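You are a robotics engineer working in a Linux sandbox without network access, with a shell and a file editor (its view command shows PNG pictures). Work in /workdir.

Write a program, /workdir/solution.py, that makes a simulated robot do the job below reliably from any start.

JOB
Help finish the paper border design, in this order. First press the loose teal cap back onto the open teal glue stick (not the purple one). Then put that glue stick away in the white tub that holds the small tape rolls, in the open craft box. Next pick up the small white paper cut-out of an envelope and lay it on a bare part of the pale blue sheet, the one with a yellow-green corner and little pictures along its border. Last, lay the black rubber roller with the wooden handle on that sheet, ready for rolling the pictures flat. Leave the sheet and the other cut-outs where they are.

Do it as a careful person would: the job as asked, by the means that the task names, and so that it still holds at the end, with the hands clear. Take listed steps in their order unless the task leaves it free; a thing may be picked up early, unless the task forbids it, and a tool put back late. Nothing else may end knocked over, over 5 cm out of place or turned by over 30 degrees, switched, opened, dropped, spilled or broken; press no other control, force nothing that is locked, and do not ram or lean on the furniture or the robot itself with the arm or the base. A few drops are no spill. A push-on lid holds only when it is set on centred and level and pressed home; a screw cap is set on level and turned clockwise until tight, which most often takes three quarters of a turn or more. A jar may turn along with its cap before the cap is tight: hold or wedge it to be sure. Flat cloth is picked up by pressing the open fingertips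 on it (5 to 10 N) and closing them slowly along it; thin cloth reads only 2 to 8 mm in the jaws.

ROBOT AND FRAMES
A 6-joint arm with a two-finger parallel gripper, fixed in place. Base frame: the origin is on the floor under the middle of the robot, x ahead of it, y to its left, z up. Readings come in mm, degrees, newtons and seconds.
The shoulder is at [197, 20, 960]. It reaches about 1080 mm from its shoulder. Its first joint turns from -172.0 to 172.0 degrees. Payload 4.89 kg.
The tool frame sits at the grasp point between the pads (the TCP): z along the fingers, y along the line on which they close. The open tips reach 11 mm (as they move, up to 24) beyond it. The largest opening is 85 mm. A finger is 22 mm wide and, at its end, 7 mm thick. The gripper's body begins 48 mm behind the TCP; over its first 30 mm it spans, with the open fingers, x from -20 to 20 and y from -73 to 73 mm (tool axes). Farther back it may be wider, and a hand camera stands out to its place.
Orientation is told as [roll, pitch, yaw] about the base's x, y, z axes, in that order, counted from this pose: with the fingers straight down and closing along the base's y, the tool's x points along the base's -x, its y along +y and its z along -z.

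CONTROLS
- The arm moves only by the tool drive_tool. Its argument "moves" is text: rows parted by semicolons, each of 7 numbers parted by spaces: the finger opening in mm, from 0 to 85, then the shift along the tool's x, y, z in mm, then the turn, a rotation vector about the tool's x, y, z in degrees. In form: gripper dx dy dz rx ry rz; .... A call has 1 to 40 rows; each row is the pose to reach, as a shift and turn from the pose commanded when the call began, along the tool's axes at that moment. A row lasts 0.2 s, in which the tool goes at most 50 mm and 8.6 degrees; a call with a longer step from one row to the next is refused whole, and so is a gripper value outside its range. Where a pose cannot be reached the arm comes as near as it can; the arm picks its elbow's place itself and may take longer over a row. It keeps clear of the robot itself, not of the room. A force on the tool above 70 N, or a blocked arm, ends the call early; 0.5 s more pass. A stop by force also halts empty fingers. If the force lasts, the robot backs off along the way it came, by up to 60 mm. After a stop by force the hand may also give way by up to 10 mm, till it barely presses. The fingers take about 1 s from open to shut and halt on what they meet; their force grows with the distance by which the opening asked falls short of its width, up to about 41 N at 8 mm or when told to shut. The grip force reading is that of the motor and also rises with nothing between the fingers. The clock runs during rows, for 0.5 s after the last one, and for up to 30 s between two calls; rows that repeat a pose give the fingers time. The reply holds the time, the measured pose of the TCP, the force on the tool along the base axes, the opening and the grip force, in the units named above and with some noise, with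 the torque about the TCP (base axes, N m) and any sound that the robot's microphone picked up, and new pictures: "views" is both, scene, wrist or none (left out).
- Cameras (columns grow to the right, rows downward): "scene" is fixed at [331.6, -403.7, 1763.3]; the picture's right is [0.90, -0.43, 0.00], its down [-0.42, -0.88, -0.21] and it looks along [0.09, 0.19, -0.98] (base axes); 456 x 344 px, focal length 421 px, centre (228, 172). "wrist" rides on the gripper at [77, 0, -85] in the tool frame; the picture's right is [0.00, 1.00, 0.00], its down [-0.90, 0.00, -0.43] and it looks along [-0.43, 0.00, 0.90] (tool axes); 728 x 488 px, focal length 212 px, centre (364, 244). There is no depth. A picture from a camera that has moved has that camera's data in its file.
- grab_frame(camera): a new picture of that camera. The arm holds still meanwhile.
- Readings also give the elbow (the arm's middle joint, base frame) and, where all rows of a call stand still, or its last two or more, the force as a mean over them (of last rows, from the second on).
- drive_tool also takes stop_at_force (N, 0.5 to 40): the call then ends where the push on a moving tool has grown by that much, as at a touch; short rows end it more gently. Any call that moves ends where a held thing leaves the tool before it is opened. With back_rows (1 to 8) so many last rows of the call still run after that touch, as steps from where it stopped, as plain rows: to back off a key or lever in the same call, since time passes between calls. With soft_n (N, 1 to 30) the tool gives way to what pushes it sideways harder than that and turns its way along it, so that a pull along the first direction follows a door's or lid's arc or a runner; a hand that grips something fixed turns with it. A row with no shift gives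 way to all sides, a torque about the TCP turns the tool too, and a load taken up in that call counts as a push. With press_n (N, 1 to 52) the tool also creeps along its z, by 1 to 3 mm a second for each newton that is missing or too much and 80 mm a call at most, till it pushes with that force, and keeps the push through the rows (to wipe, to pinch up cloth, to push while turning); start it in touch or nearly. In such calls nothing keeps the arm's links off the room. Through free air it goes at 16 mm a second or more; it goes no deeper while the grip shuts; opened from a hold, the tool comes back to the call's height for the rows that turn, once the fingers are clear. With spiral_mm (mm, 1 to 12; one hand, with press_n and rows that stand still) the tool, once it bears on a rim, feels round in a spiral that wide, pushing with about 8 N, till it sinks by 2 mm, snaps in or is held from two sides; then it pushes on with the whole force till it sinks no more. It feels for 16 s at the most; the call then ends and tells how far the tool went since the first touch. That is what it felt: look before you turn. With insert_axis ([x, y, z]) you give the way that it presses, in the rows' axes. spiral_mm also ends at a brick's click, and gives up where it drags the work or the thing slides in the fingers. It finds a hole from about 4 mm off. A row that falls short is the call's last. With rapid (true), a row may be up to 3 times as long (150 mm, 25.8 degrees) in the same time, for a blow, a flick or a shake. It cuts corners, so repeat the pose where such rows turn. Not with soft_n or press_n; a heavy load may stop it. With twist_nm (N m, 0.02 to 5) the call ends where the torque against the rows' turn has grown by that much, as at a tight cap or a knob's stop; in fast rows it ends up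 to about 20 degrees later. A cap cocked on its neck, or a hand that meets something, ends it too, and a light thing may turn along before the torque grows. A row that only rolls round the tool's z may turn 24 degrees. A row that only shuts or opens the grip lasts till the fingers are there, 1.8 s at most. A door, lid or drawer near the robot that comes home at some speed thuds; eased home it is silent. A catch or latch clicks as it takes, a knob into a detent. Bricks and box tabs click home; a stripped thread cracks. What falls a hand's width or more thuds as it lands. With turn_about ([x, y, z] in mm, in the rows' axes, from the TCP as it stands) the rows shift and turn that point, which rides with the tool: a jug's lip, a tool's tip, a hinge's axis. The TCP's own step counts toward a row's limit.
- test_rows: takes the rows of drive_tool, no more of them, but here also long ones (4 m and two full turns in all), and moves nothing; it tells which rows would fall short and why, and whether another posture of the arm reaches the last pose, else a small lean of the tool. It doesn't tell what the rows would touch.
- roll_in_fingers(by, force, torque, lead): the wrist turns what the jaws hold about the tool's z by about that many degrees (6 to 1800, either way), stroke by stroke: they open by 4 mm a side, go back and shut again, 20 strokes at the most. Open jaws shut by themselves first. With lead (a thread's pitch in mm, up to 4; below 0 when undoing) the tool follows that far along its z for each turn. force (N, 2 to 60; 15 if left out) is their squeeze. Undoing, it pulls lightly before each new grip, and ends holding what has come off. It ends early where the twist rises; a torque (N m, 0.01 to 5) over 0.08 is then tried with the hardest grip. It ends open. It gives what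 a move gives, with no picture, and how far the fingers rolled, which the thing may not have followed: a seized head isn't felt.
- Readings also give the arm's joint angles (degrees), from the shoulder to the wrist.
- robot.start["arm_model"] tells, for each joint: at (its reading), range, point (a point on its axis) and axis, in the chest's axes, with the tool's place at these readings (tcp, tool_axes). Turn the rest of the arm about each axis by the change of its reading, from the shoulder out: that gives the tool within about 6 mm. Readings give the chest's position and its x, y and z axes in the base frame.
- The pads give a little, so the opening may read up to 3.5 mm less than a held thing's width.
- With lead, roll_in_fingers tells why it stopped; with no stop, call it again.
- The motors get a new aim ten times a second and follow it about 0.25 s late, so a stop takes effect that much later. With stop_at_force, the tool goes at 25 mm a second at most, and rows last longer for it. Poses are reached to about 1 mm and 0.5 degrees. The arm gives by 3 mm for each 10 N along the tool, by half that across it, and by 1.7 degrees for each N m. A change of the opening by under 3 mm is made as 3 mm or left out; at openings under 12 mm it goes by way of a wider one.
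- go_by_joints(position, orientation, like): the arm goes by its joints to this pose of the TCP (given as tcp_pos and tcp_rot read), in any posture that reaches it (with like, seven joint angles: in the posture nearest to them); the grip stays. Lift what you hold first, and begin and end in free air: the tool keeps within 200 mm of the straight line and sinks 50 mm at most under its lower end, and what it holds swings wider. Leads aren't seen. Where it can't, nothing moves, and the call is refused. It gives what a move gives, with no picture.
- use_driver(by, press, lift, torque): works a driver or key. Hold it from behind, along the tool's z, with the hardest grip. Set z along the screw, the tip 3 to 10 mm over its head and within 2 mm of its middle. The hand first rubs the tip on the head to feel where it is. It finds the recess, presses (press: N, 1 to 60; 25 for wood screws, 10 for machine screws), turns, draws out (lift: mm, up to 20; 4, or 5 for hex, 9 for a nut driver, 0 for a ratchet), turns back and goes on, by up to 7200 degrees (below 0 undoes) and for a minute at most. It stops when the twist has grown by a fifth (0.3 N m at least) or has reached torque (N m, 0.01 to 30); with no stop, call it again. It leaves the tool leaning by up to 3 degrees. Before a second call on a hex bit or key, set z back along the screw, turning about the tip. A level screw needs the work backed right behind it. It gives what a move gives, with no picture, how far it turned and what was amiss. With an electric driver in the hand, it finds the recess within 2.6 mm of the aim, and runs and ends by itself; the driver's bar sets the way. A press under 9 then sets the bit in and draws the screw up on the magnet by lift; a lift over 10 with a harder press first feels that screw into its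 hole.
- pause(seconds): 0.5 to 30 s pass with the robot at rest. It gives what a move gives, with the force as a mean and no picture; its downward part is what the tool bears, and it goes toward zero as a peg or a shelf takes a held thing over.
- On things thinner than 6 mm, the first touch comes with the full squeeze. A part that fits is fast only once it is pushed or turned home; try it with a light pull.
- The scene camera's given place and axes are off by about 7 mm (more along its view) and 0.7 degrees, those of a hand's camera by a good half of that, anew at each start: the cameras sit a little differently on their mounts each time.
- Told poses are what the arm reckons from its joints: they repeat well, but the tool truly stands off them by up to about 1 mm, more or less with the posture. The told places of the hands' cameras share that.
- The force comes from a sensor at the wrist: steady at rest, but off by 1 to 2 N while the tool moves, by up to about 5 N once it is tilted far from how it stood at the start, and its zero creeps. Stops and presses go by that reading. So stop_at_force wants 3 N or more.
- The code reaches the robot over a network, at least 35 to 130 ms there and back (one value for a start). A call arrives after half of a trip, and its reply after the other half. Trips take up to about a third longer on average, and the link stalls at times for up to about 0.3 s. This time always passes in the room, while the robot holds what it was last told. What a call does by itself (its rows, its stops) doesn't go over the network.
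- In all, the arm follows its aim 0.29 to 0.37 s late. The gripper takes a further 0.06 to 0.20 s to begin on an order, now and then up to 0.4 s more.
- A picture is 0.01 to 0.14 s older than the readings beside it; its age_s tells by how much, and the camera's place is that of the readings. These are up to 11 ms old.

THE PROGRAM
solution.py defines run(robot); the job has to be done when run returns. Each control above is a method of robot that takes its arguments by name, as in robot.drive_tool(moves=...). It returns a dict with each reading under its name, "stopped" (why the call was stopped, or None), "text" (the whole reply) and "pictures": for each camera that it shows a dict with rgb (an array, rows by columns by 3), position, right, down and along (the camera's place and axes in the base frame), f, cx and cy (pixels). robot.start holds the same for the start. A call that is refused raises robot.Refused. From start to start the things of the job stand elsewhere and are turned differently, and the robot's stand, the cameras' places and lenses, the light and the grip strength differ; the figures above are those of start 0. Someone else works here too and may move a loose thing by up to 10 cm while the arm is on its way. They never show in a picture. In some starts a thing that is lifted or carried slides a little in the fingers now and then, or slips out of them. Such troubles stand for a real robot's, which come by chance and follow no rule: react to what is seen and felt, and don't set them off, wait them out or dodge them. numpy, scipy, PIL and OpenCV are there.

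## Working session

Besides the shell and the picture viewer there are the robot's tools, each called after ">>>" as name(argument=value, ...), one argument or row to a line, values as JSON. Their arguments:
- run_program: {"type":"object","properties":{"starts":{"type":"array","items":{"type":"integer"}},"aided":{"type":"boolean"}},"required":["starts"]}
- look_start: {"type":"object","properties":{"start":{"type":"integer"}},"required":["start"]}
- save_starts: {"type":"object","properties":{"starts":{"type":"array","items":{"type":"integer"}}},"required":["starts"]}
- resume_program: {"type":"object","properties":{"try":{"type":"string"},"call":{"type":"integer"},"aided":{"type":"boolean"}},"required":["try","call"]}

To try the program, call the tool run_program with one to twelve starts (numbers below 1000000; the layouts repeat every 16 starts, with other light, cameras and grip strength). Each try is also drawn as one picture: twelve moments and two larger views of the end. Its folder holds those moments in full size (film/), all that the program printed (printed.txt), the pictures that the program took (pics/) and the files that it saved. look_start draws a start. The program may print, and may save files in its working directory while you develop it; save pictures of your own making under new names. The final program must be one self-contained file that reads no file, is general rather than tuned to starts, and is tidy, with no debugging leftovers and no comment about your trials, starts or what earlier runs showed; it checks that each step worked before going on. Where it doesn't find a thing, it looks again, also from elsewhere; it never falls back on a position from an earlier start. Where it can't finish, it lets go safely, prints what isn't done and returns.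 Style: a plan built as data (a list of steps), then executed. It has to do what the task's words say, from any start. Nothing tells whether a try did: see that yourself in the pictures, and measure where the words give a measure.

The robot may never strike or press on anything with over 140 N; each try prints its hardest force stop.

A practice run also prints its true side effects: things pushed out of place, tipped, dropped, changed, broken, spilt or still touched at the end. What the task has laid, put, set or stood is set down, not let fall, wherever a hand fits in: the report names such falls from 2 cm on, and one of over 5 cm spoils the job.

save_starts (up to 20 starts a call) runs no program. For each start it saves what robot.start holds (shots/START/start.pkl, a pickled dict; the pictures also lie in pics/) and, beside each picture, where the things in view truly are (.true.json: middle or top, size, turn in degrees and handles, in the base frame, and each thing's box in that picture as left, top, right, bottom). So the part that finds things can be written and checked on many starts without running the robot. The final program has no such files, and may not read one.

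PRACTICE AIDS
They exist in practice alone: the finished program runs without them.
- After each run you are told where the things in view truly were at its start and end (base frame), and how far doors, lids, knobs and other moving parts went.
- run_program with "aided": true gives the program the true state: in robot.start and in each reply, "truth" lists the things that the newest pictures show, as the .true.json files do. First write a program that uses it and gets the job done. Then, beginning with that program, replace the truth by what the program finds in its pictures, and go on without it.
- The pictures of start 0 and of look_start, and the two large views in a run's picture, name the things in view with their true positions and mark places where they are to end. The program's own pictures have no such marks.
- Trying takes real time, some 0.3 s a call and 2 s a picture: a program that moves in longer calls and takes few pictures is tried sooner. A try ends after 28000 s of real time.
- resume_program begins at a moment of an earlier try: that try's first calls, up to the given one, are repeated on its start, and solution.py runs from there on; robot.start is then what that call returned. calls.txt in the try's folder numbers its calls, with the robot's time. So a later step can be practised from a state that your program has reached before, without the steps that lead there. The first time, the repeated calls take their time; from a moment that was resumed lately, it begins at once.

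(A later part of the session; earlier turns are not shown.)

View /workdir/v/scene0.png

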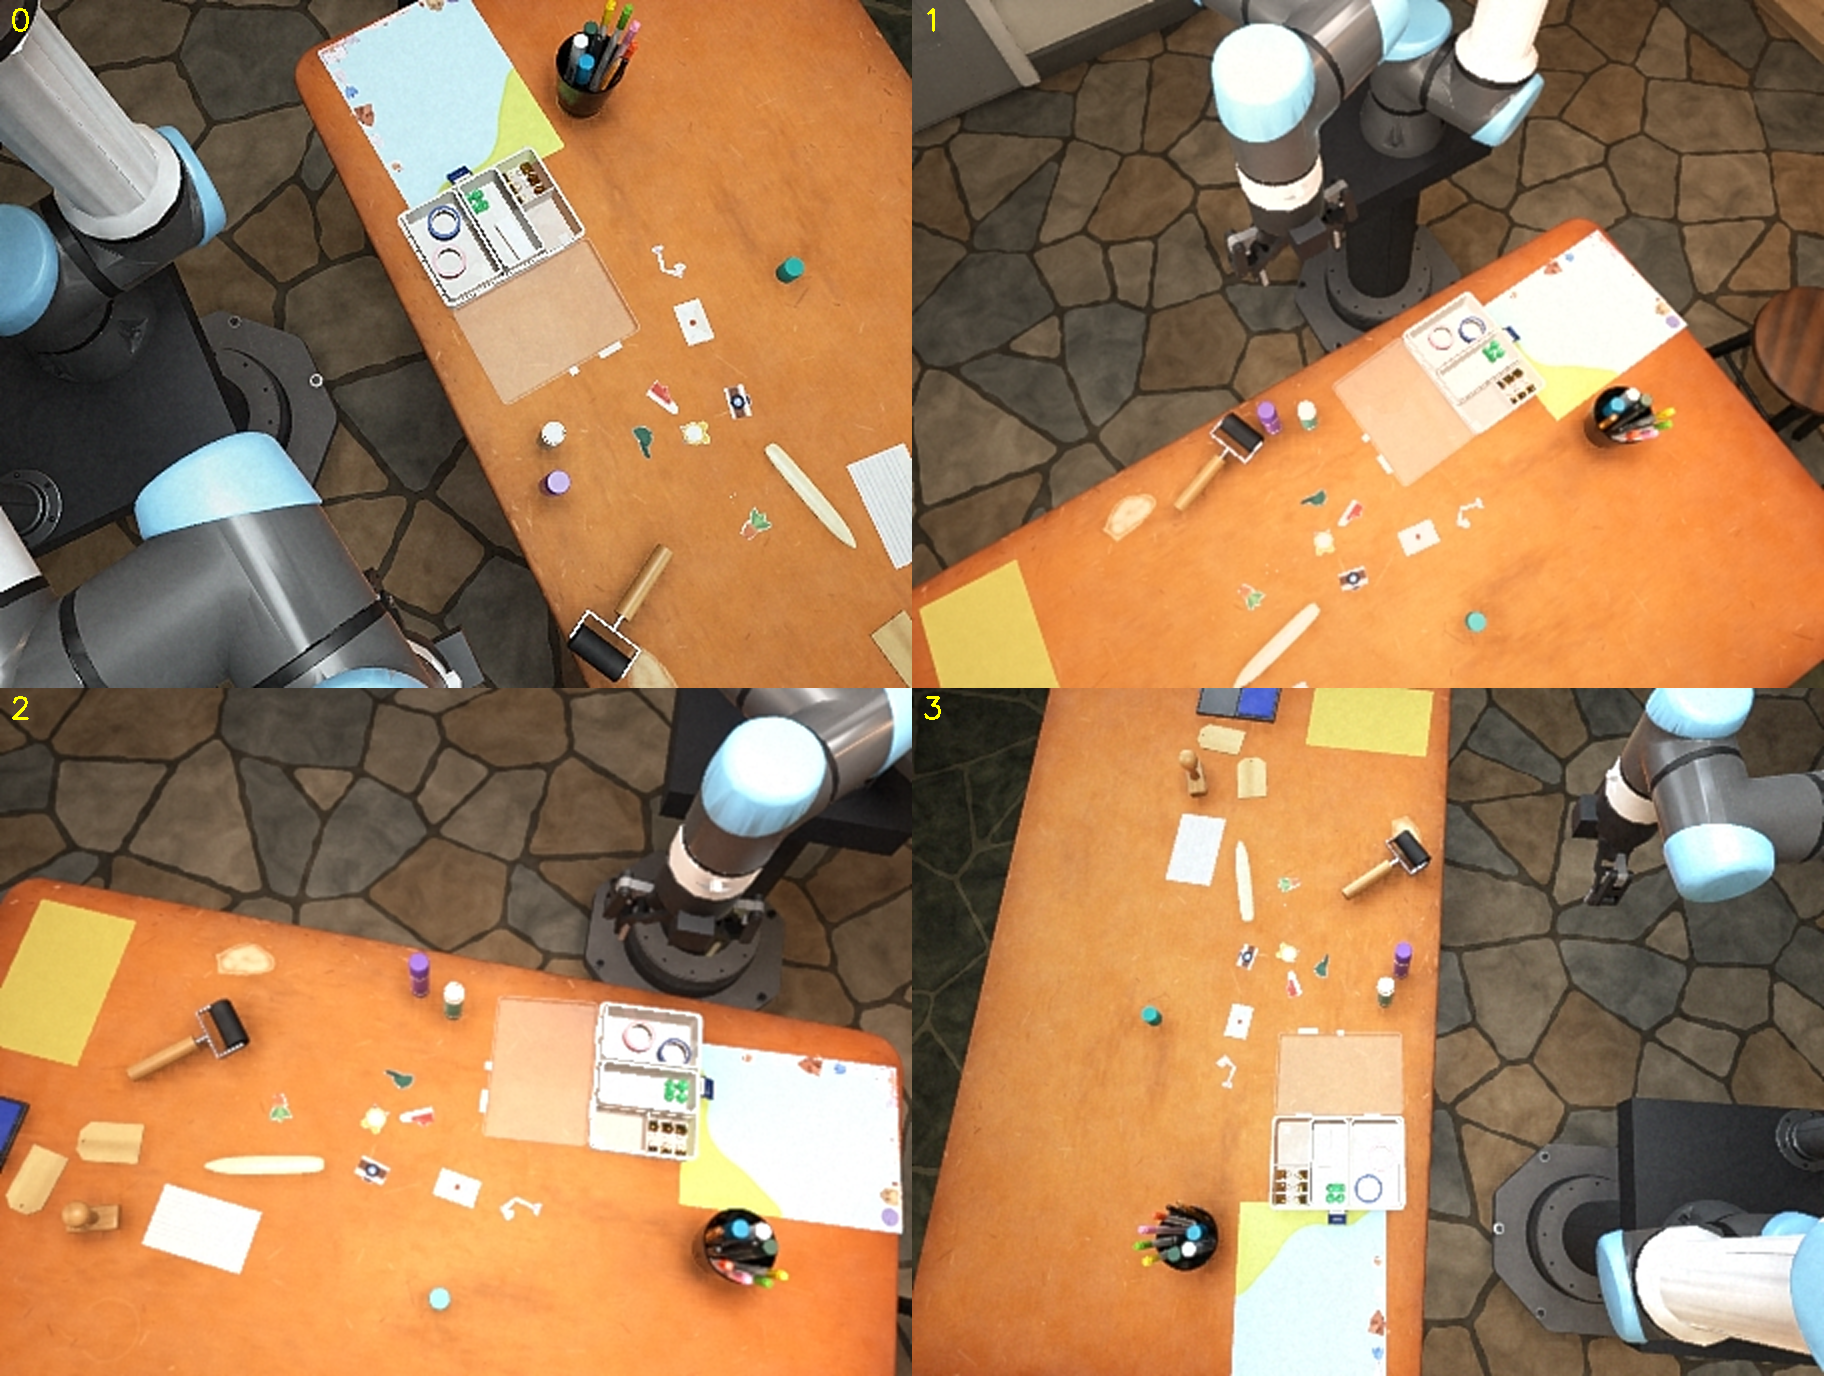

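View /workdir/v/scene1.png

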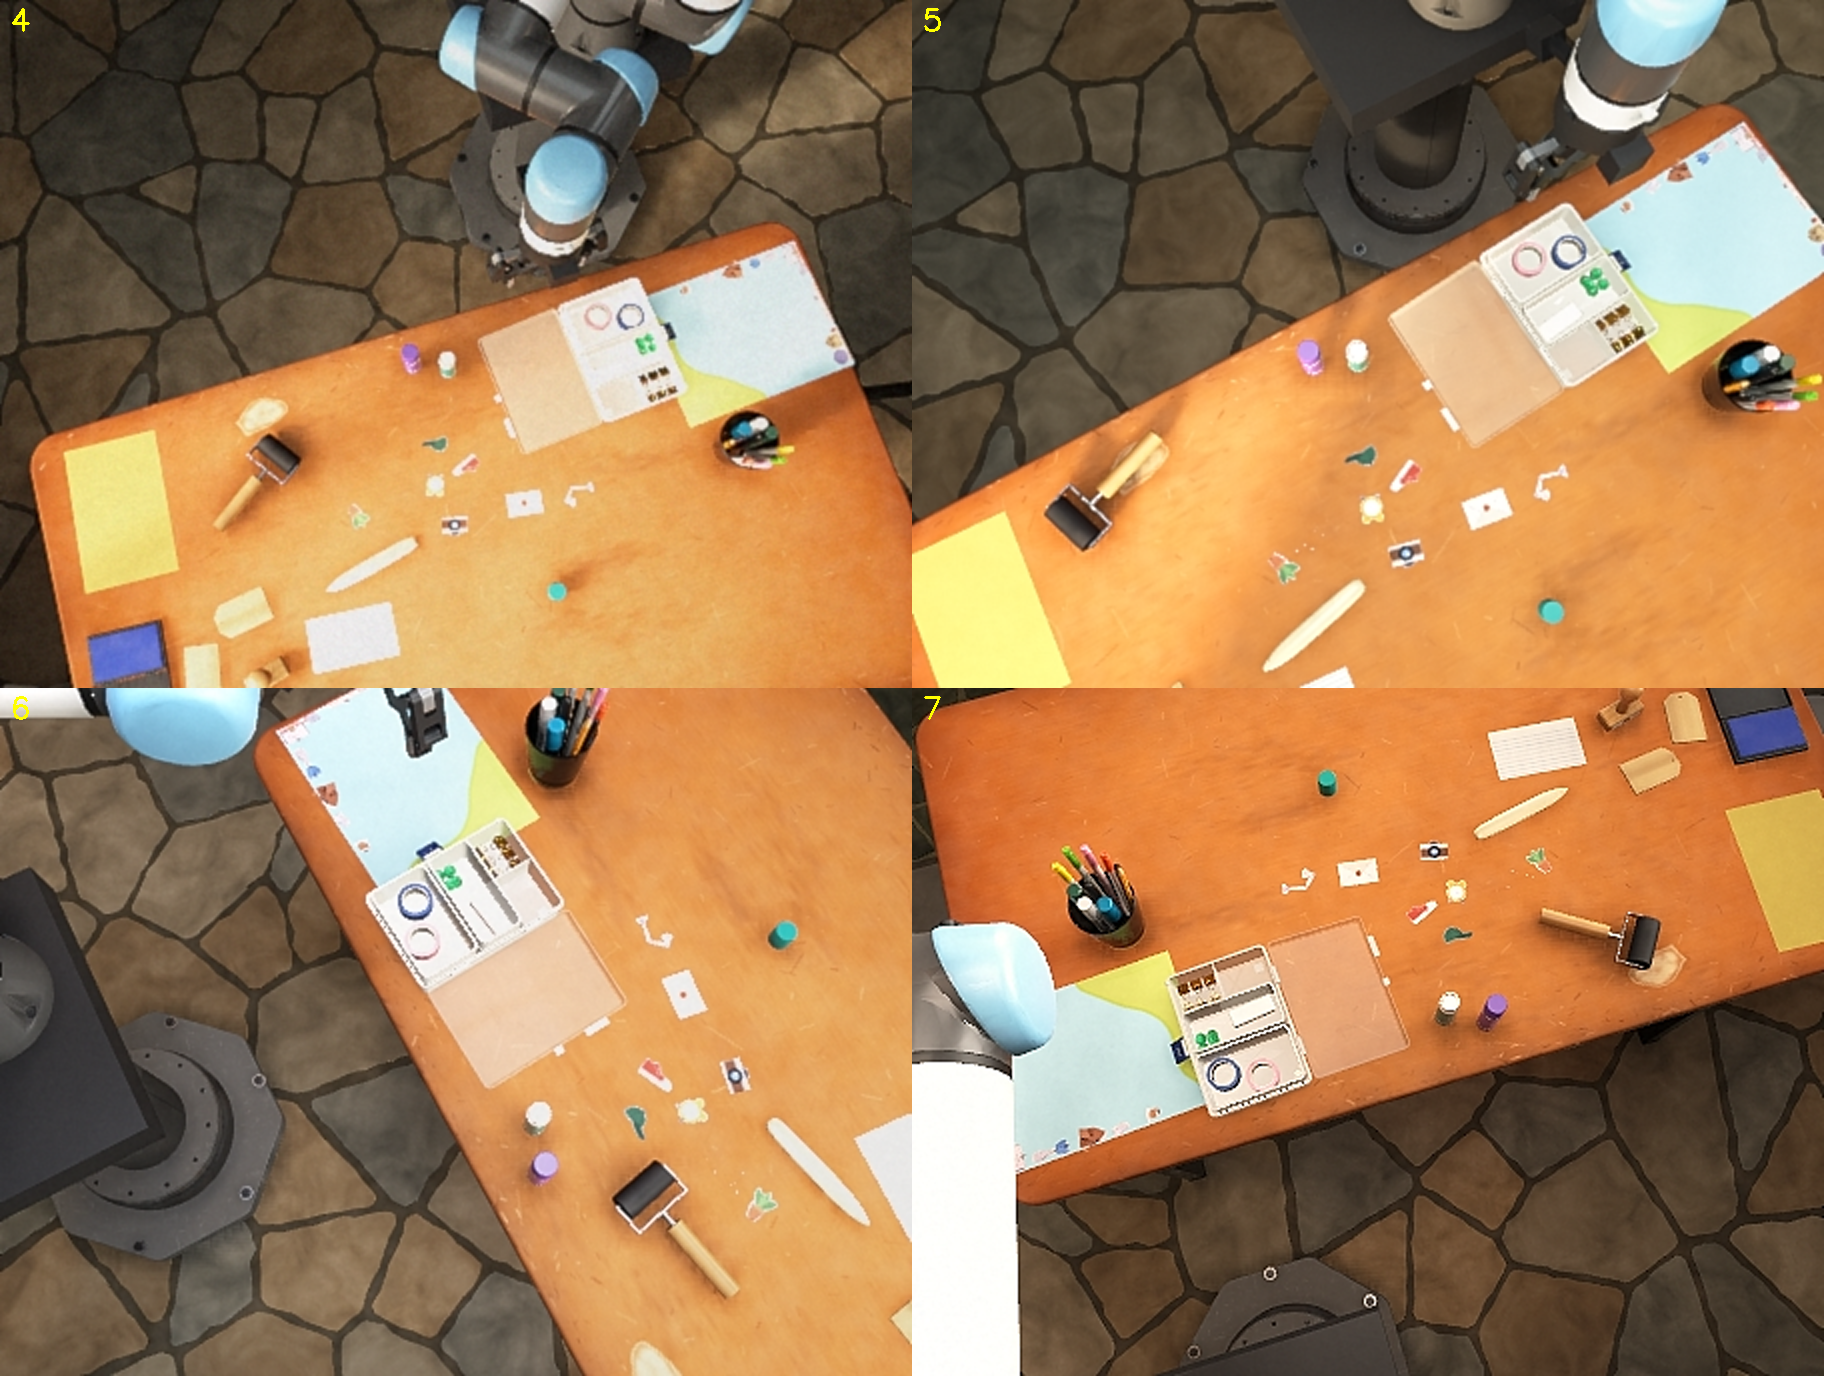

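View /workdir/v/scene2.png

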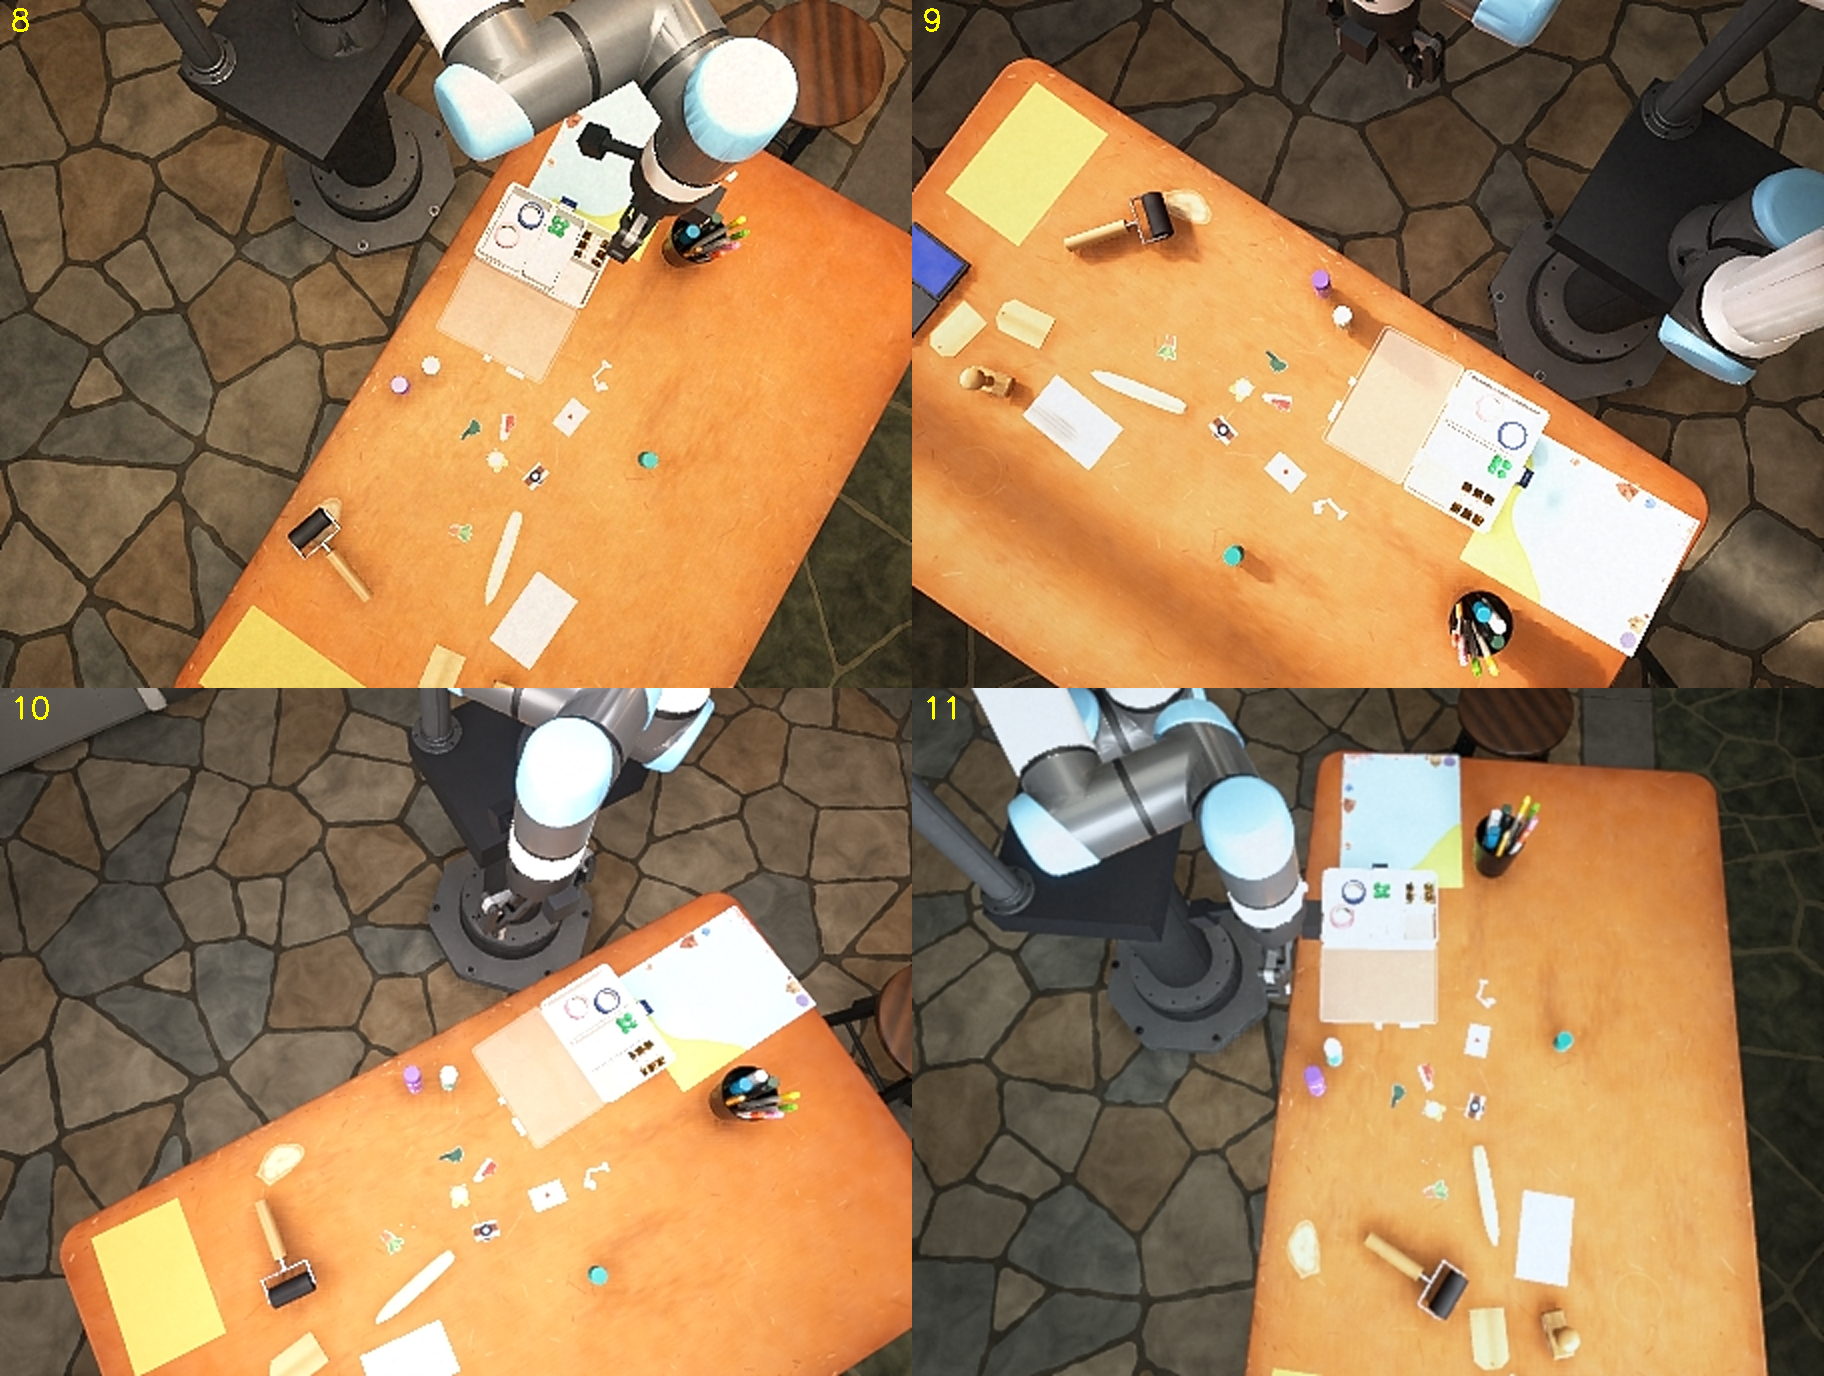

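View /workdir/v/scene3.png

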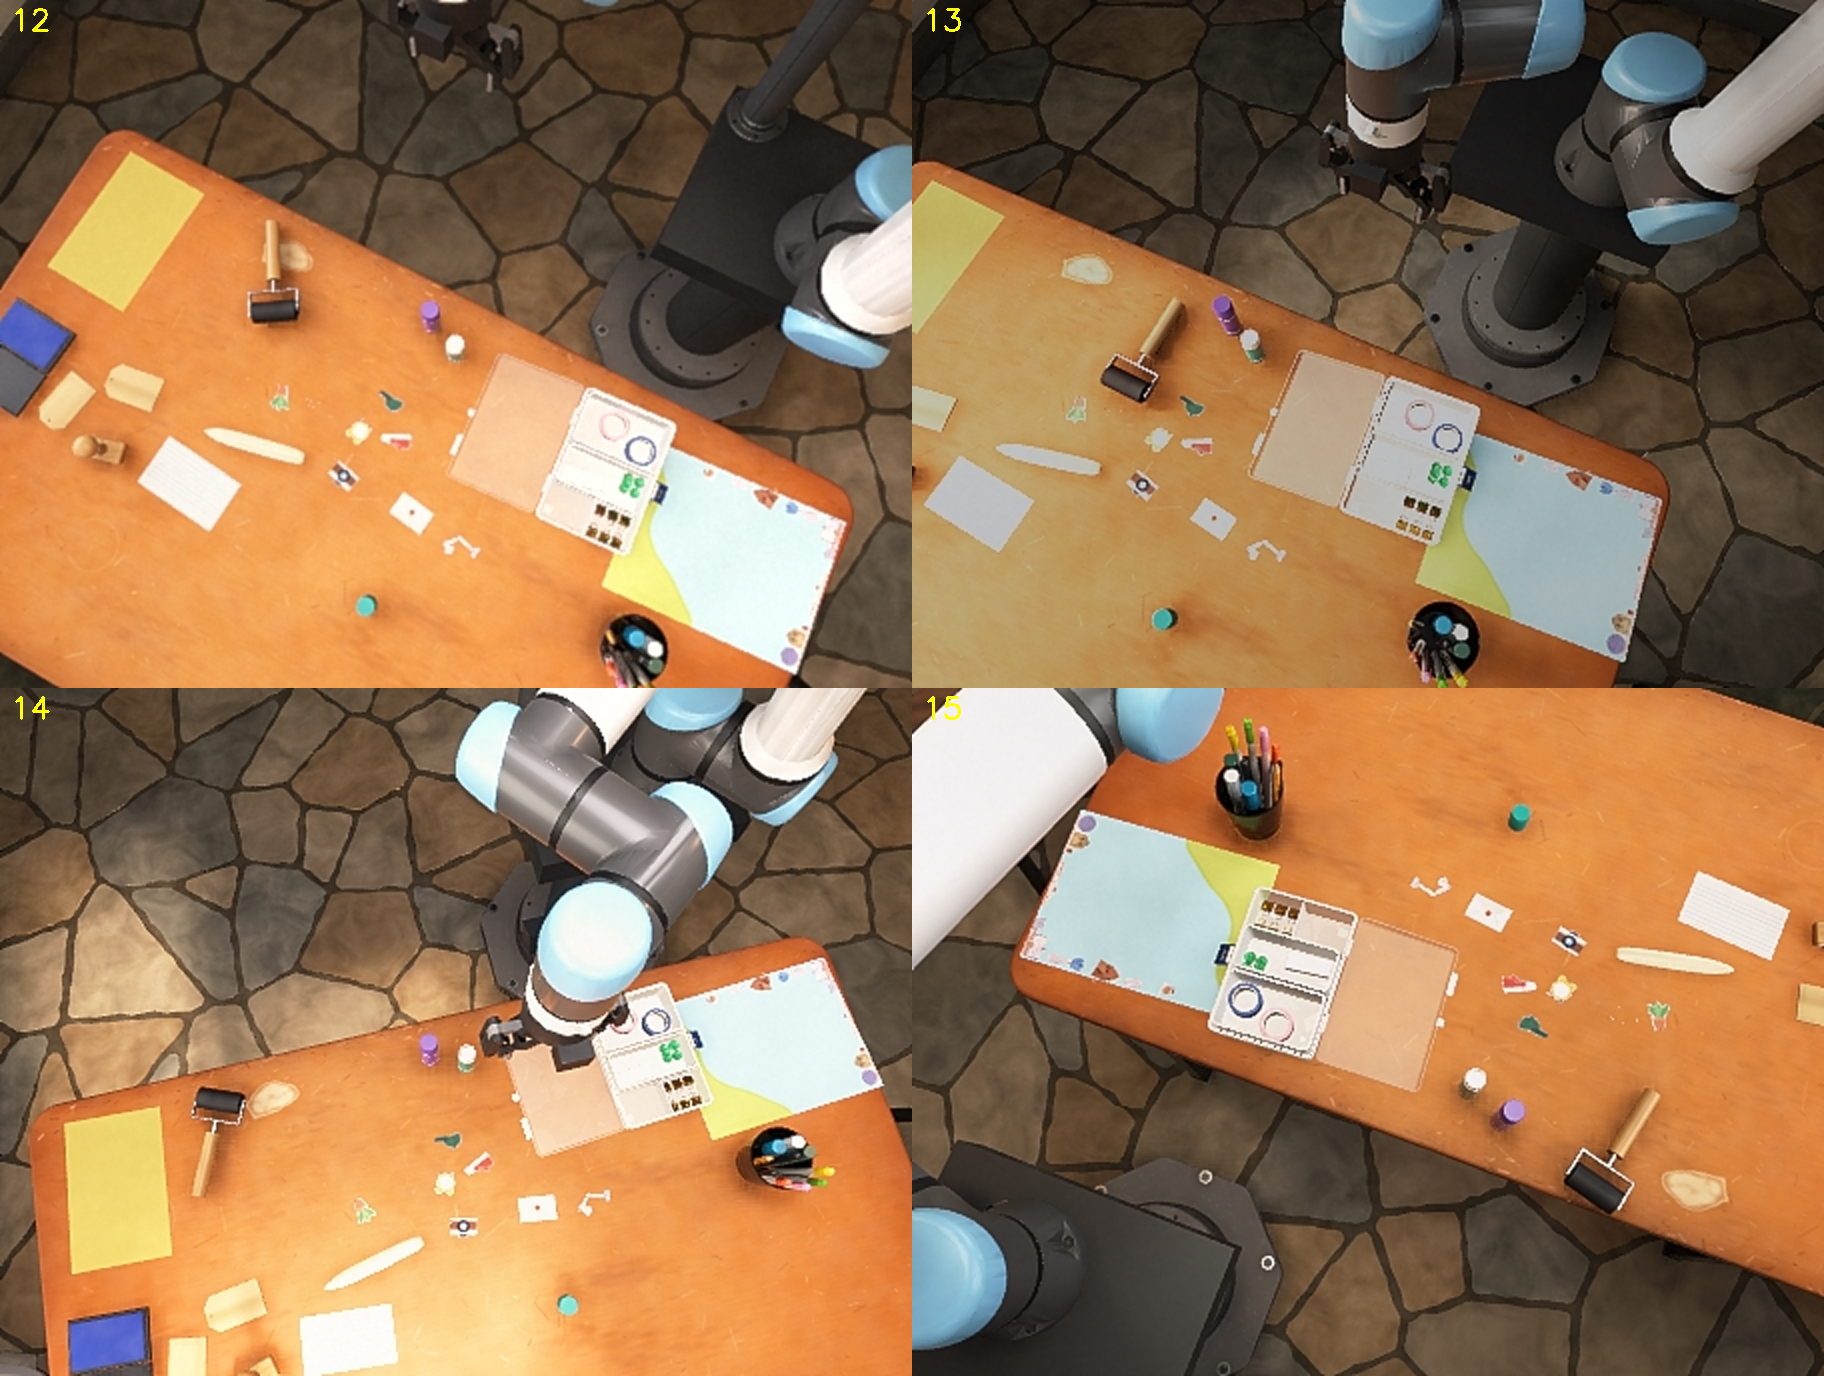

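```bash
cd /workdir; cat > lib0.py <<'E'
import numpy as np, pickle
from scipy.spatial.transform import Rotation as Rot
R0=np.diag([-1.,1.,-1.])
def rot_of(r): return Rot.from_euler('xyz',r,degrees=True).as_matrix()@R0
def down(yaw=0,pitch=0,roll=0): return rot_of([roll,pitch,yaw])
class Arm:
    def __init__(s,robot):
        s.r=robot; s.last=robot.start; s.grip=85. if robot.start['opening']>80 else robot.start['opening']; s.log=[]
    @property
    def p(s): return np.array(s.last['tcp_pos'],float)
    @property
    def R(s): return rot_of(s.last['tcp_rot'])
    def show(s,tag=''):
        l=s.last
        print(tag,'t',l['clock'],l['tcp_pos'],l['tcp_rot'],'F',l['force'],'T',l['ft_torque'],'op',l['opening'],l['finger_force'],l['stopped'],{k:l[k] for k in l if k not in('clock','tcp_pos','tcp_rot','force','ft_torque','opening','finger_force','stopped','text','pictures','joint angles','elbow','chest position','chest axes','truth','arm_model')})
    def rows(s,rows,views='none',**k):
        t='; '.join(' '.join('%.2f'%v for v in r) for r in rows)
        s.last=s.r.drive_tool(moves=t,views=views,**k)
        s.grip=rows[-1][0]
        if s.last.get('pictures'): s.log.append(s.last)
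        return s.last
    def move(s,p=None,R=None,grip=None,step=45,astep=8,hold=1,views='none',**k):
        p=s.p if p is None else np.array(p,float); R=s.R if R is None else R
        g=s.grip if grip is None else grip
        d=s.R.T@(p-s.p); w=Rot.from_matrix(s.R.T@R).as_rotvec(degrees=True)
        n=max(1,int(np.ceil(max(np.linalg.norm(d)/step,np.linalg.norm(w)/astep))))
        if n>38:
            f=38/n
            s.rows([[g,*(d*i/n),*(w*i/n)] for i in range(1,39)],**k)
            if s.last['stopped']: return s.last
            return s.move(p,R,grip,step,astep,hold,views,**k)
        rows=[[g,*(d*i/n),*(w*i/n)] for i in range(1,n+1)]
        rows+=[rows[-1]]*hold
        return s.rows(rows,views,**k)
    def jaws(s,g,n=2,views='none',**k): return s.rows([[g,0,0,0,0,0,0]]*n,views,**k)
    def save(s): pickle.dump(s.log,open('log.pkl','wb'))
E
cat > exp1.py <<'E'
def run(robot):
    a=Arm(robot)
    a.move([600,-300,1050],down(0),views='both'); a.show('ov')
    print(a.last['text'])
    a.move([800,-300,950],down(0),views='wrist'); a.show()
    a.move([865,-304,830],down(0),views='wrist'); a.show('cap')
    print([(t['name'],t['centre'],t.get('size')) for t in a.last['truth']['things']] if isinstance(a.last['truth'],dict) else a.last['truth'])
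    a.move([715,-304,830],down(0),views='wrist'); a.show('env')
    a.move([715,-304,790],down(90),views='wrist'); a.show('env')
    a.move([715,-304,900],down(0)); 
    a.move([485,-355,900],down(0),views='wrist'); a.show('stick')
    a.move([483,-97,900],down(0),views='wrist'); a.show('tub')
    a.move([563,106,950],down(0),views='wrist'); a.show('sheet')
    a.move([500,-561,950],down(0),views='wrist'); a.show('roller')
    a.move([715,-304,900],down(-8));
    a.move([715,-304,790],down(-8),grip=30,views='wrist');a.show()
    a.move([715,-304,755],down(-8),step=3,stop_at_force=5,views='wrist');a.show('touch')
    a.rows([[30-i*2,0,0,0,0,0,0] for i in range(16)],press_n=6,views='wrist');a.show('pinch')
    a.move(a.p+[0,0,40],step=10,views='wrist');a.show('lift')
    a.move([715,-304,950]);
    a.move([563,50,950]);
    a.move([563,106,790],views='wrist');a.show()
    a.move([563,106,760],step=3,stop_at_force=3);a.show()
    a.jaws(40,views='wrist');a.show()
    a.move(a.p+[0,0,60],step=10,views='both');a.show('lift')
    a.save()
E
cat lib0.py exp1.py > solution.py
```

```text
(no output)
```

>>> run_program(
  starts=[0],
  aided=true,
)

```text
start 0: the program ran to its end; ended at 54 s after 21 calls; force stops 0; side effects: none; picture: runs/002_start0/film.png
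truly, at the start (base frame, mm): glue stick middle [485.0, -355.0, 796.0], turned -90.0 degrees; tape tub middle [483.0, -97.0, 777.0], turned -86.0 degrees; envelope cut-out middle [715.0, -304.0, 750.0], its own corners [[702.0, -277.0, 750.0], [695.0, -328.0, 751.0], [728.0, -333.0, 751.0], [735.0, -281.0, 750.0]], 100% lying open; border sheet middle [563.0, 106.0, 750.0], its own corners [[446.0, 238.0, 750.0], [464.0, -41.0, 750.0], [680.0, -26.0, 750.0], [662.0, 252.0, 750.0]], 100% lying open; rubber roller middle [485.0, -561.0, 762.0], turned -152.0 degrees; glue stick cap middle [462.0, -405.0, 832.0], turned -90.0 degrees; glue stick middle [462.0, -405.0, 796.0], turned -90.0 degrees; roller drum middle [426.0, -592.0, 766.0], turned to 2.9 degrees (shut 0.0, open 360.0); glue stick paste middle [485.0, -355.0, 797.0], slid to -0.0 (shut 0.0, open 48.0); glue stick wheel middle [485.0, -355.0, 756.0], turned to -0.0 degrees (shut 0.0, open 2880.0)
truly, at the end (base frame, mm): glue stick middle [485.0, -355.0, 796.0], turned -90.0 degrees; tape tub middle [483.0, -97.0, 777.0], turned -86.0 degrees; envelope cut-out middle [561.0, 94.0, 754.0], its own corners [[546.0, 109.0, 750.0], [544.0, 84.0, 751.0], [575.0, 79.0, 751.0], [580.0, 105.0, 750.0]], 55% lying open; border sheet middle [563.0, 103.0, 750.0], its own corners [[446.0, 235.0, 750.0], [464.0, -43.0, 750.0], [680.0, -29.0, 750.0], [661.0, 249.0, 750.0]], 100% lying open; rubber roller middle [485.0, -561.0, 762.0], turned -152.0 degrees; jacket cut-out middle [465.0, 123.0, 751.0], its own corners [[454.0, 140.0, 751.0], [459.0, 106.0, 750.0], [476.0, 118.0, 750.0], [479.0, 136.0, 752.0]], 100% lying open; book cut-out middle [463.0, 83.0, 751.0], its own corners [[455.0, 91.0, 751.0],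 [463.0, 72.0, 750.0], [472.0, 80.0, 750.0], [467.0, 96.0, 751.0]], 100% lying open; box latch middle [533.0, -13.0, 779.0], turned to 128.0 degrees (shut 0.0, open 128.0); coffee cup cut-out middle [471.0, 41.0, 751.0], its own corners [[461.0, 48.0, 751.0], [465.0, 34.0, 751.0], [478.0, 32.0, 751.0], [480.0, 47.0, 751.0]], 100% lying open; tulip vase cut-out middle [460.0, 174.0, 751.0], its own corners [[452.0, 195.0, 751.0], [454.0, 155.0, 750.0], [471.0, 157.0, 752.0], [465.0, 196.0, 750.0]], 100% lying open; desk cut-out middle [555.0, 238.0, 751.0], its own corners [[519.0, 240.0, 750.0], [526.0, 232.0, 751.0], [580.0, 235.0, 751.0], [589.0, 245.0, 750.0]], 100% lying open; binder clip jaw middle [585.0, -37.0, 760.0], turned to -0.0 degrees (shut 0.0, open 35.0); binder clip middle [590.0, -37.0, 758.0], turned -177.0 degrees; button middle [546.0, -42.0, 762.0], turned -100.0 degrees; button middle [531.0, -43.0, 765.0], turned 160.0 degrees; backpack cut-out middle [627.0, 234.0, 751.0], its own corners [[596.0, 245.0, 750.0], [616.0, 219.0, 751.0], [651.0, 222.0, 751.0], [655.0, 249.0, 751.0]], 100% lying open
truly, parts that move: roller drum turns from 0 (shut) to 360 (open) degrees: 2.9 at the start, 2.9 to 2.9 on the way, 2.9 at the end; glue stick paste slides from 0 (shut) to 48 (open) mm: -0 at the start, -0 to -0 on the way, -0 at the end; glue stick wheel turns from 0 (shut) to 2880 (open) degrees: -0 at the start, -0 to -0 on the way, -0 at the end; box lid turns from 0 (shut) to 188 (open) degrees: 188 at the start, 188 to 188 on the way, 188 at the end; binder clip jaw turns from 0 (shut) to 35 (open) degrees: -0 at the start, -0 to -0 on the way, -0 at the end; glue stick wheel turns from 0 (shut) to 2880 (open) degrees: -0 at the start, -0 to -0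 on the way, -0 at the end; glue stick wheel turns from 0 (shut) to 2880 (open) degrees: -0 at the start, -0 to -0 on the way, -0 at the end; box latch turns from 0 (shut) to 128 (open) degrees: 128 at the start, 128 to 128 on the way, 128 at the end
, -0.3, -0.8] T [0.05, 0.02, -0.01] op 85.2 0.0 None {"joints allow a turn about the tool's z of": [200.0, -140.0]}
sheet t 20.9 [563.1, 106.2, 949.6] [0.0, -0.1, 0.1] F [0.3, 0.4, -0.1] T [-0.07, 0.06, 0.01] op 85.2 0.2 None {"joints allow a turn about the tool's z of": [170.0, -170.0]}
roller t 24.8 [498.5, -561.6, 951.1] [0.1, 0.2, -0.3] F [0.2, 0.5, -0.2] T [-0.07, 0.05, -0.01] op 85.2 0.0 None {"joints allow a turn about the tool's z of": [230.0, -110.0]}
 t 29.4 [715.4, -303.2, 789.7] [0.2, -0.3, -8.2] F [0.1, 0.5, 0.2] T [-0.06, 0.02, 0.0] op 30.4 0.1 None {"joints allow a turn about the tool's z of": [200.0, -140.0]}
touch t 31.6 [715.8, -304.6, 774.4] [0.2, -0.2, -8.2] F [0.8, 0.0, 0.4] T [0.0, 0.13, 0.01] op 30.4 0.0 stopped in row 8: the force on the tool changed by as much as was asked; the commanded pose now lies on the row's line, as far along as the tool got {"joints allow a turn about the tool's z of": [200.0, -140.0], 'stopped in row 8': "the force on the tool changed by as much as was asked; the commanded pose now lies on the row's line, as far along as the tool got"}
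pinch t 40.5 [715.8, -304.6, 775.0] [0.0, -0.2, -8.2] F [-0.1, 0.7, 6.1] T [-0.01, 0.02, -0.01] op 1.6 21.9 None {'mean force': [0.1, 0.55, 6.01], "joints allow a turn about the tool's z of": [200.0, -140.0]}
lift t 42.2 [714.9, -304.4, 812.5] [0.1, -0.1, -8.2] F [0.1, 0.1, -0.3] T [-0.01, 0.01, -0.02] op 1.6 21.0 None {"joints allow a turn about the tool's z of": [200.0, -140.0]}
 t 48.3 [562.5, 106.5, 789.9] [0.0, 0.0, -8.2] F [1.0, 0.5, 0.0] T [-0.06, 0.15, 0.0] op 1.6 21.3 None {"joints allow a turn about the tool's z of": [170.0, -180.0]}
 t 50.3 [563.5, 105.7, 775.4] [0.1, 0.0, -8.2] F [-0.3, -0.1, 0.4] T [0.03, -0.05, 0.0] op 1.6 21.2 stopped in row 7: the force on the tool changed by as much as was asked; the commanded pose now lies on the row's line, as far along as the tool got {"joints allow a turn about the tool's z of": [170.0, -180.0], 'stopped in row 7': "the force on the tool changed by as much as was asked; the commanded pose now lies on the row's line, as far along as the tool got"}
 t 52.0 [563.6, 105.7, 775.3] [0.1, 0.0, -8.2] F [-0.3, 0.1, -0.2] T [-0.02, -0.03, 0.0] op 40.4 0.1 None {'mean force': [-0.16, -0.01, -0.17], "joints allow a turn about the tool's z of": [170.0, -180.0]}
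lift t 54.3 [562.7, 106.0, 834.9] [0.1, 0.0, -8.2] F [-0.1, -0.2, -0.1] T [0.01, -0.01, -0.01] op 40.4 0.1 None {"joints allow a turn about the tool's z of": [170.0, -180.0]}
```

```bash
cd /workdir; ls runs/002_start0 runs/002_start0/*/; head -c 3000 runs/002_start0/printed.txt; cat runs/002_start0/calls.txt | cut -c1-150 | head -5
```

```text
runs/002_start0:
calls.txt
film
film.png
log.pkl
pics
printed.txt
solution.py

runs/002_start0/film/:
00_0s.png
01_3s.png
02_8s.png
03_15s.png
04_21s.png
05_27s.png
06_27s.png
07_40s.png
08_47s.png
09_52s.png
10_54s.png
11_54s.png

runs/002_start0/pics/:
000_scene.json
000_scene.png
000_wrist.json
000_wrist.png
001_scene.json
001_scene.png
001_wrist.json
001_wrist.png
002_wrist.json
002_wrist.png
003_wrist.json
003_wrist.png
004_wrist.json
004_wrist.png
006_wrist.json
006_wrist.png
009_wrist.json
009_wrist.png
010_wrist.json
010_wrist.png
011_wrist.json
011_wrist.png
013_wrist.json
013_wrist.png
016_wrist.json
016_wrist.png
017_wrist.json
017_wrist.png
018_wrist.json
018_wrist.png
020_wrist.json
020_wrist.png
024_wrist.json
024_wrist.png
026_wrist.json
026_wrist.png
028_scene.json
028_scene.png
028_wrist.json
028_wrist.png
ov t 2.8 [600.3, -299.0, 1050.0] [0.0, 0.0, 0.1] F [-0.1, 0.0, -0.2] T [0.0, -0.02, 0.0] op 85.2 0.1 None {"joints allow a turn about the tool's z of": [210.0, -130.0]}
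clock: 2.8
tcp_pos: [600.3, -299.0, 1050.0]
tcp_rot: [0.0, 0.0, 0.1]
force: [-0.1, 0.0, -0.2]
ft_torque: [0.0, -0.02, 0.0]
opening: 85.2
finger_force: 0.1
joint angles: [-41.5, 16.2, 0.0, 85.0, 101.2, 90.0, -41.6]
elbow: [152.9, -72.9, 1368.0]
joints allow a turn about the tool's z of: [210.0, -130.0]
chest position: [0.2, 0.1, 960.0]
chest axes: [[1.0, 0.0001, 0.0], [-0.0001, 1.0, 0.0], [0.0, 0.0, 1.0]]
 t 4.8 [799.5, -300.4, 949.8] [0.1, 0.1, 0.1] F [0.3, 0.6, 0.2] T [-0.09, 0.05, 0.0] op 85.2 0.1 None {"joints allow a turn about the tool's z of": [200.0, -140.0]}
cap t 6.5 [865.4, -304.6, 830.9] [0.0, 0.0, 0.1] F [-0.1, 0.2, -0.3] T [-0.04, -0.01, -0.01] op 85.2 0.0 None {"joints allow a turn about the tool's z of": [200.0, -140.0]}
[{'name': 'glue stick', 'centre': [485.0, -355.0, 796.0], 'size': [25.0, 25.0, 68.0], 'yaw': -90.0, 'tilt': 0, 'foot_top_z': [762.0, 830.0]}, {'name': 'tape tub', 'centre': [483.0, -97.0, 777.0], 'size': [123.0, 73.0, 46.0], 'yaw': -86.0, 'tilt': 0, 'foot_top_z': [754.0, 800.0]}, {'name': 'envelope cut-out', 'centre': [715.0, -304.0, 750.0], 'corners': [[735.0, -281.0, 750.0], [702.0, -277.0, 750.0], [695.0, -328.0, 751.0], [728.0, -333.0, 751.0]], 'top_z': 751.0, 'own_corners': [[702.0, -277.0, 750.0], [695.0, -328.0, 751.0], [728.0, -333.0, 751.0], [735.0, -281.0, 750.0]], 'lies_open': 1.0}, {'name': 'border sheet', 'centre': [563.0, 106.0, 750.0], 'corners': [[680.0, -26.0, 750.0], [662.0, 252.0, 750.0], [446.0, 238.0, 750.0], [464.0, -41.0, 750.0]], 'top_z': 750.0, 'own_corners': [[446.0, 238.0, 750.0], [464.0, -41.0, 750.0], [680.0, -26.0, 750.0], [662.0, 252.0, 750.0]], 'lies_open': 1.0}, {'name': 'rubber roller', 'centre': [485.0, -561.0, 762.0], 'size': [146.0, 72.0, 23.0], 'yaw': -152.0, 'tilt': 1, 'foot_top_z': [750.0, 775.0]}, {'name':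 'glue stick cap', 'centre': [850.0, -300.0, 764.0], 'size': [26.0, 26.0, 28.0], 'yaw': -90.0, 'tilt': 0, 'foot_top_z': [750.0, 778.0]}, {'name': 'lamp cut-out', 'centre': [724.0, -224.0, 750.0], 'corners': [[742.0, -236.0, 750.0], [729.0, -200.0, 750.0], [714.0, -197.0, 750.0], [729.0, -247.0, 751.0]], 'top_z': 751.0, 'own_corners': [[714.0, -197.0, 750.0], [711.0, -229.0, 750.0], [742.0, -236.0, 750.0], [729.0, -200.0, 750.0]], 'lies_open': 1.0}, {'name': 'camera cut-out', 'centre': [716.0, -415.0, 750.0], 'corners': [[730.0, -399.0, 750.0], [708.0, -393.0, 750.0], [699.0, -430.0, 751.0], [721.0, -436.0, 751.0]], 'top_z': 751.0, 'own_corners': [[708.0, -393.0, 750.0], [699.0, -430.0, 751.0], [721.0, -436.0, 751.0], [730.0, -399.0, 750.0]], 'lies_open': 1.0}, {'name': 'shoe cut-out', 'centre': [635.0, -371.0, 750.0], 'corners': [[645.0, -390.0, 751.0], [639.0, -349.0, 750.0], [620.0, -358.0, 750.0], [637.0, -395.0, 751.0]], 'top_z': 751.0, 'own_corners': [[620.0, -358.0, 750.0], [637.0, -395.0, 751.0], [6471 2.8 s drive_tool
2 4.8 s drive_tool
3 6.5 s drive_tool
4 8.2 s drive_tool
5 11.5 s drive_tool
```

View /workdir/runs/002_start0/film.png

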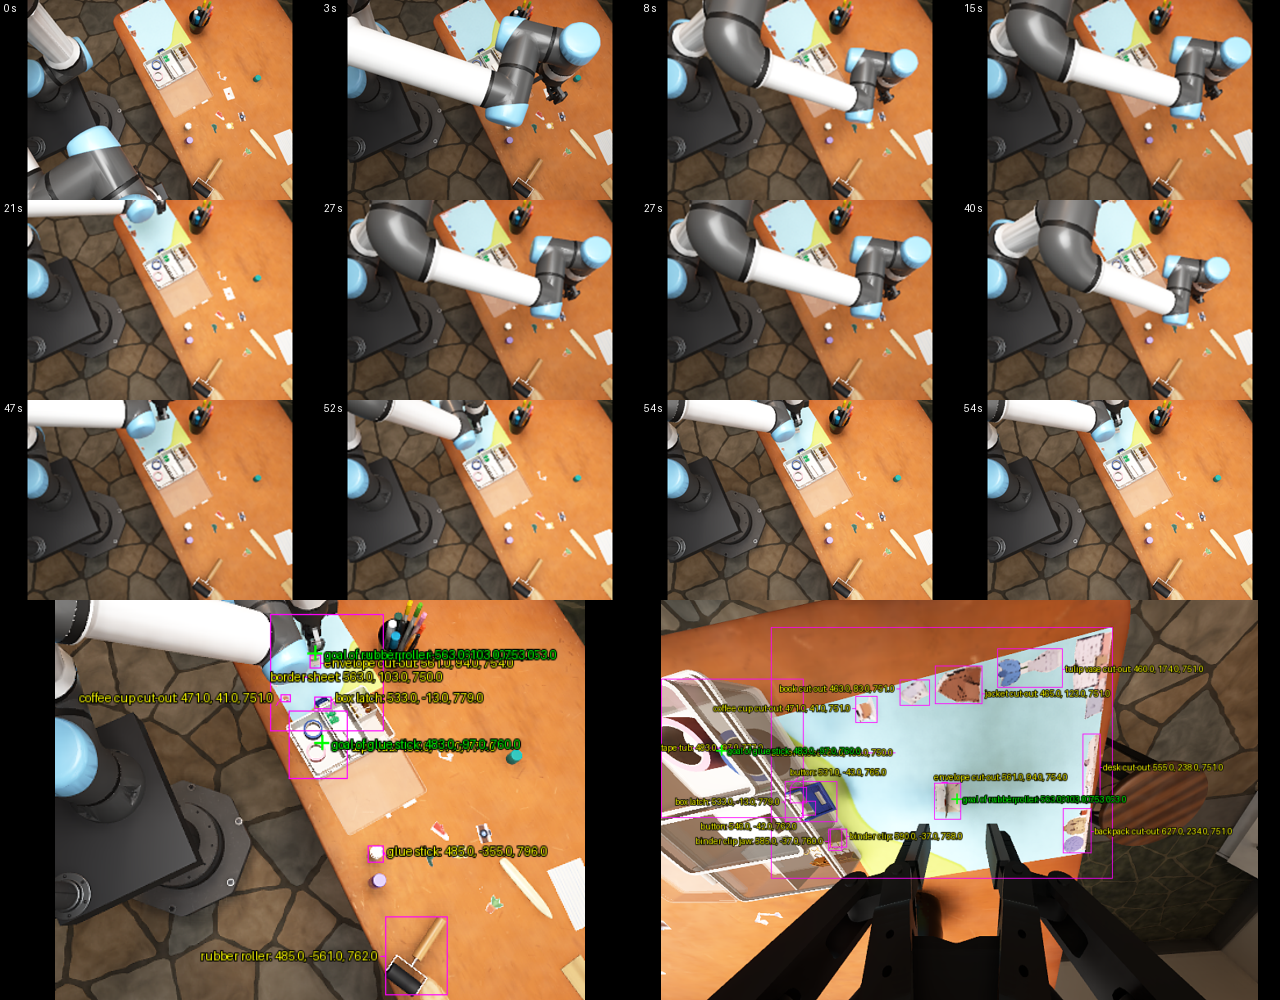

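```bash
cd /workdir; cat > m.py <<'E'
import sys, cv2, numpy as np
# m.py out cols scale files...
out,cols,sc=sys.argv[1],int(sys.argv[2]),float(sys.argv[3])
ims=[]
for f in sys.argv[4:]:
    crop=None
    if '@' in f: f,c=f.split('@'); crop=list(map(int,c.split(',')))
    im=cv2.imread(f)
    if crop: im=im[crop[1]:crop[3],crop[0]:crop[2]]
    im=cv2.resize(im,None,fx=sc,fy=sc,interpolation=cv2.INTER_CUBIC if sc>=1 else cv2.INTER_AREA)
    cv2.putText(im,'/'.join(f.split('/')[-3:]).replace('pics/','').replace('.png',''),(4,14),0,.45,(0,255,0),1)
    ims.append(im)
H=max(i.shape[0] for i in ims);W=max(i.shape[1] for i in ims)
rows=(len(ims)+cols-1)//cols
o=np.zeros((rows*H,cols*W,3),np.uint8)
for k,i in enumerate(ims): o[k//cols*H:k//cols*H+i.shape[0],k%cols*W:k%cols*W+i.shape[1]]=i
cv2.imwrite(out,o)
E
P=runs/002_start0/pics; python3 m.py v/a.png 2 1 $P/{001,003,004,009,010,011}_wrist.png;  python3 m.py v/b.png 2 1 $P/{013,016,017,018,020,026}_wrist.png
```

```text
(no output)
```

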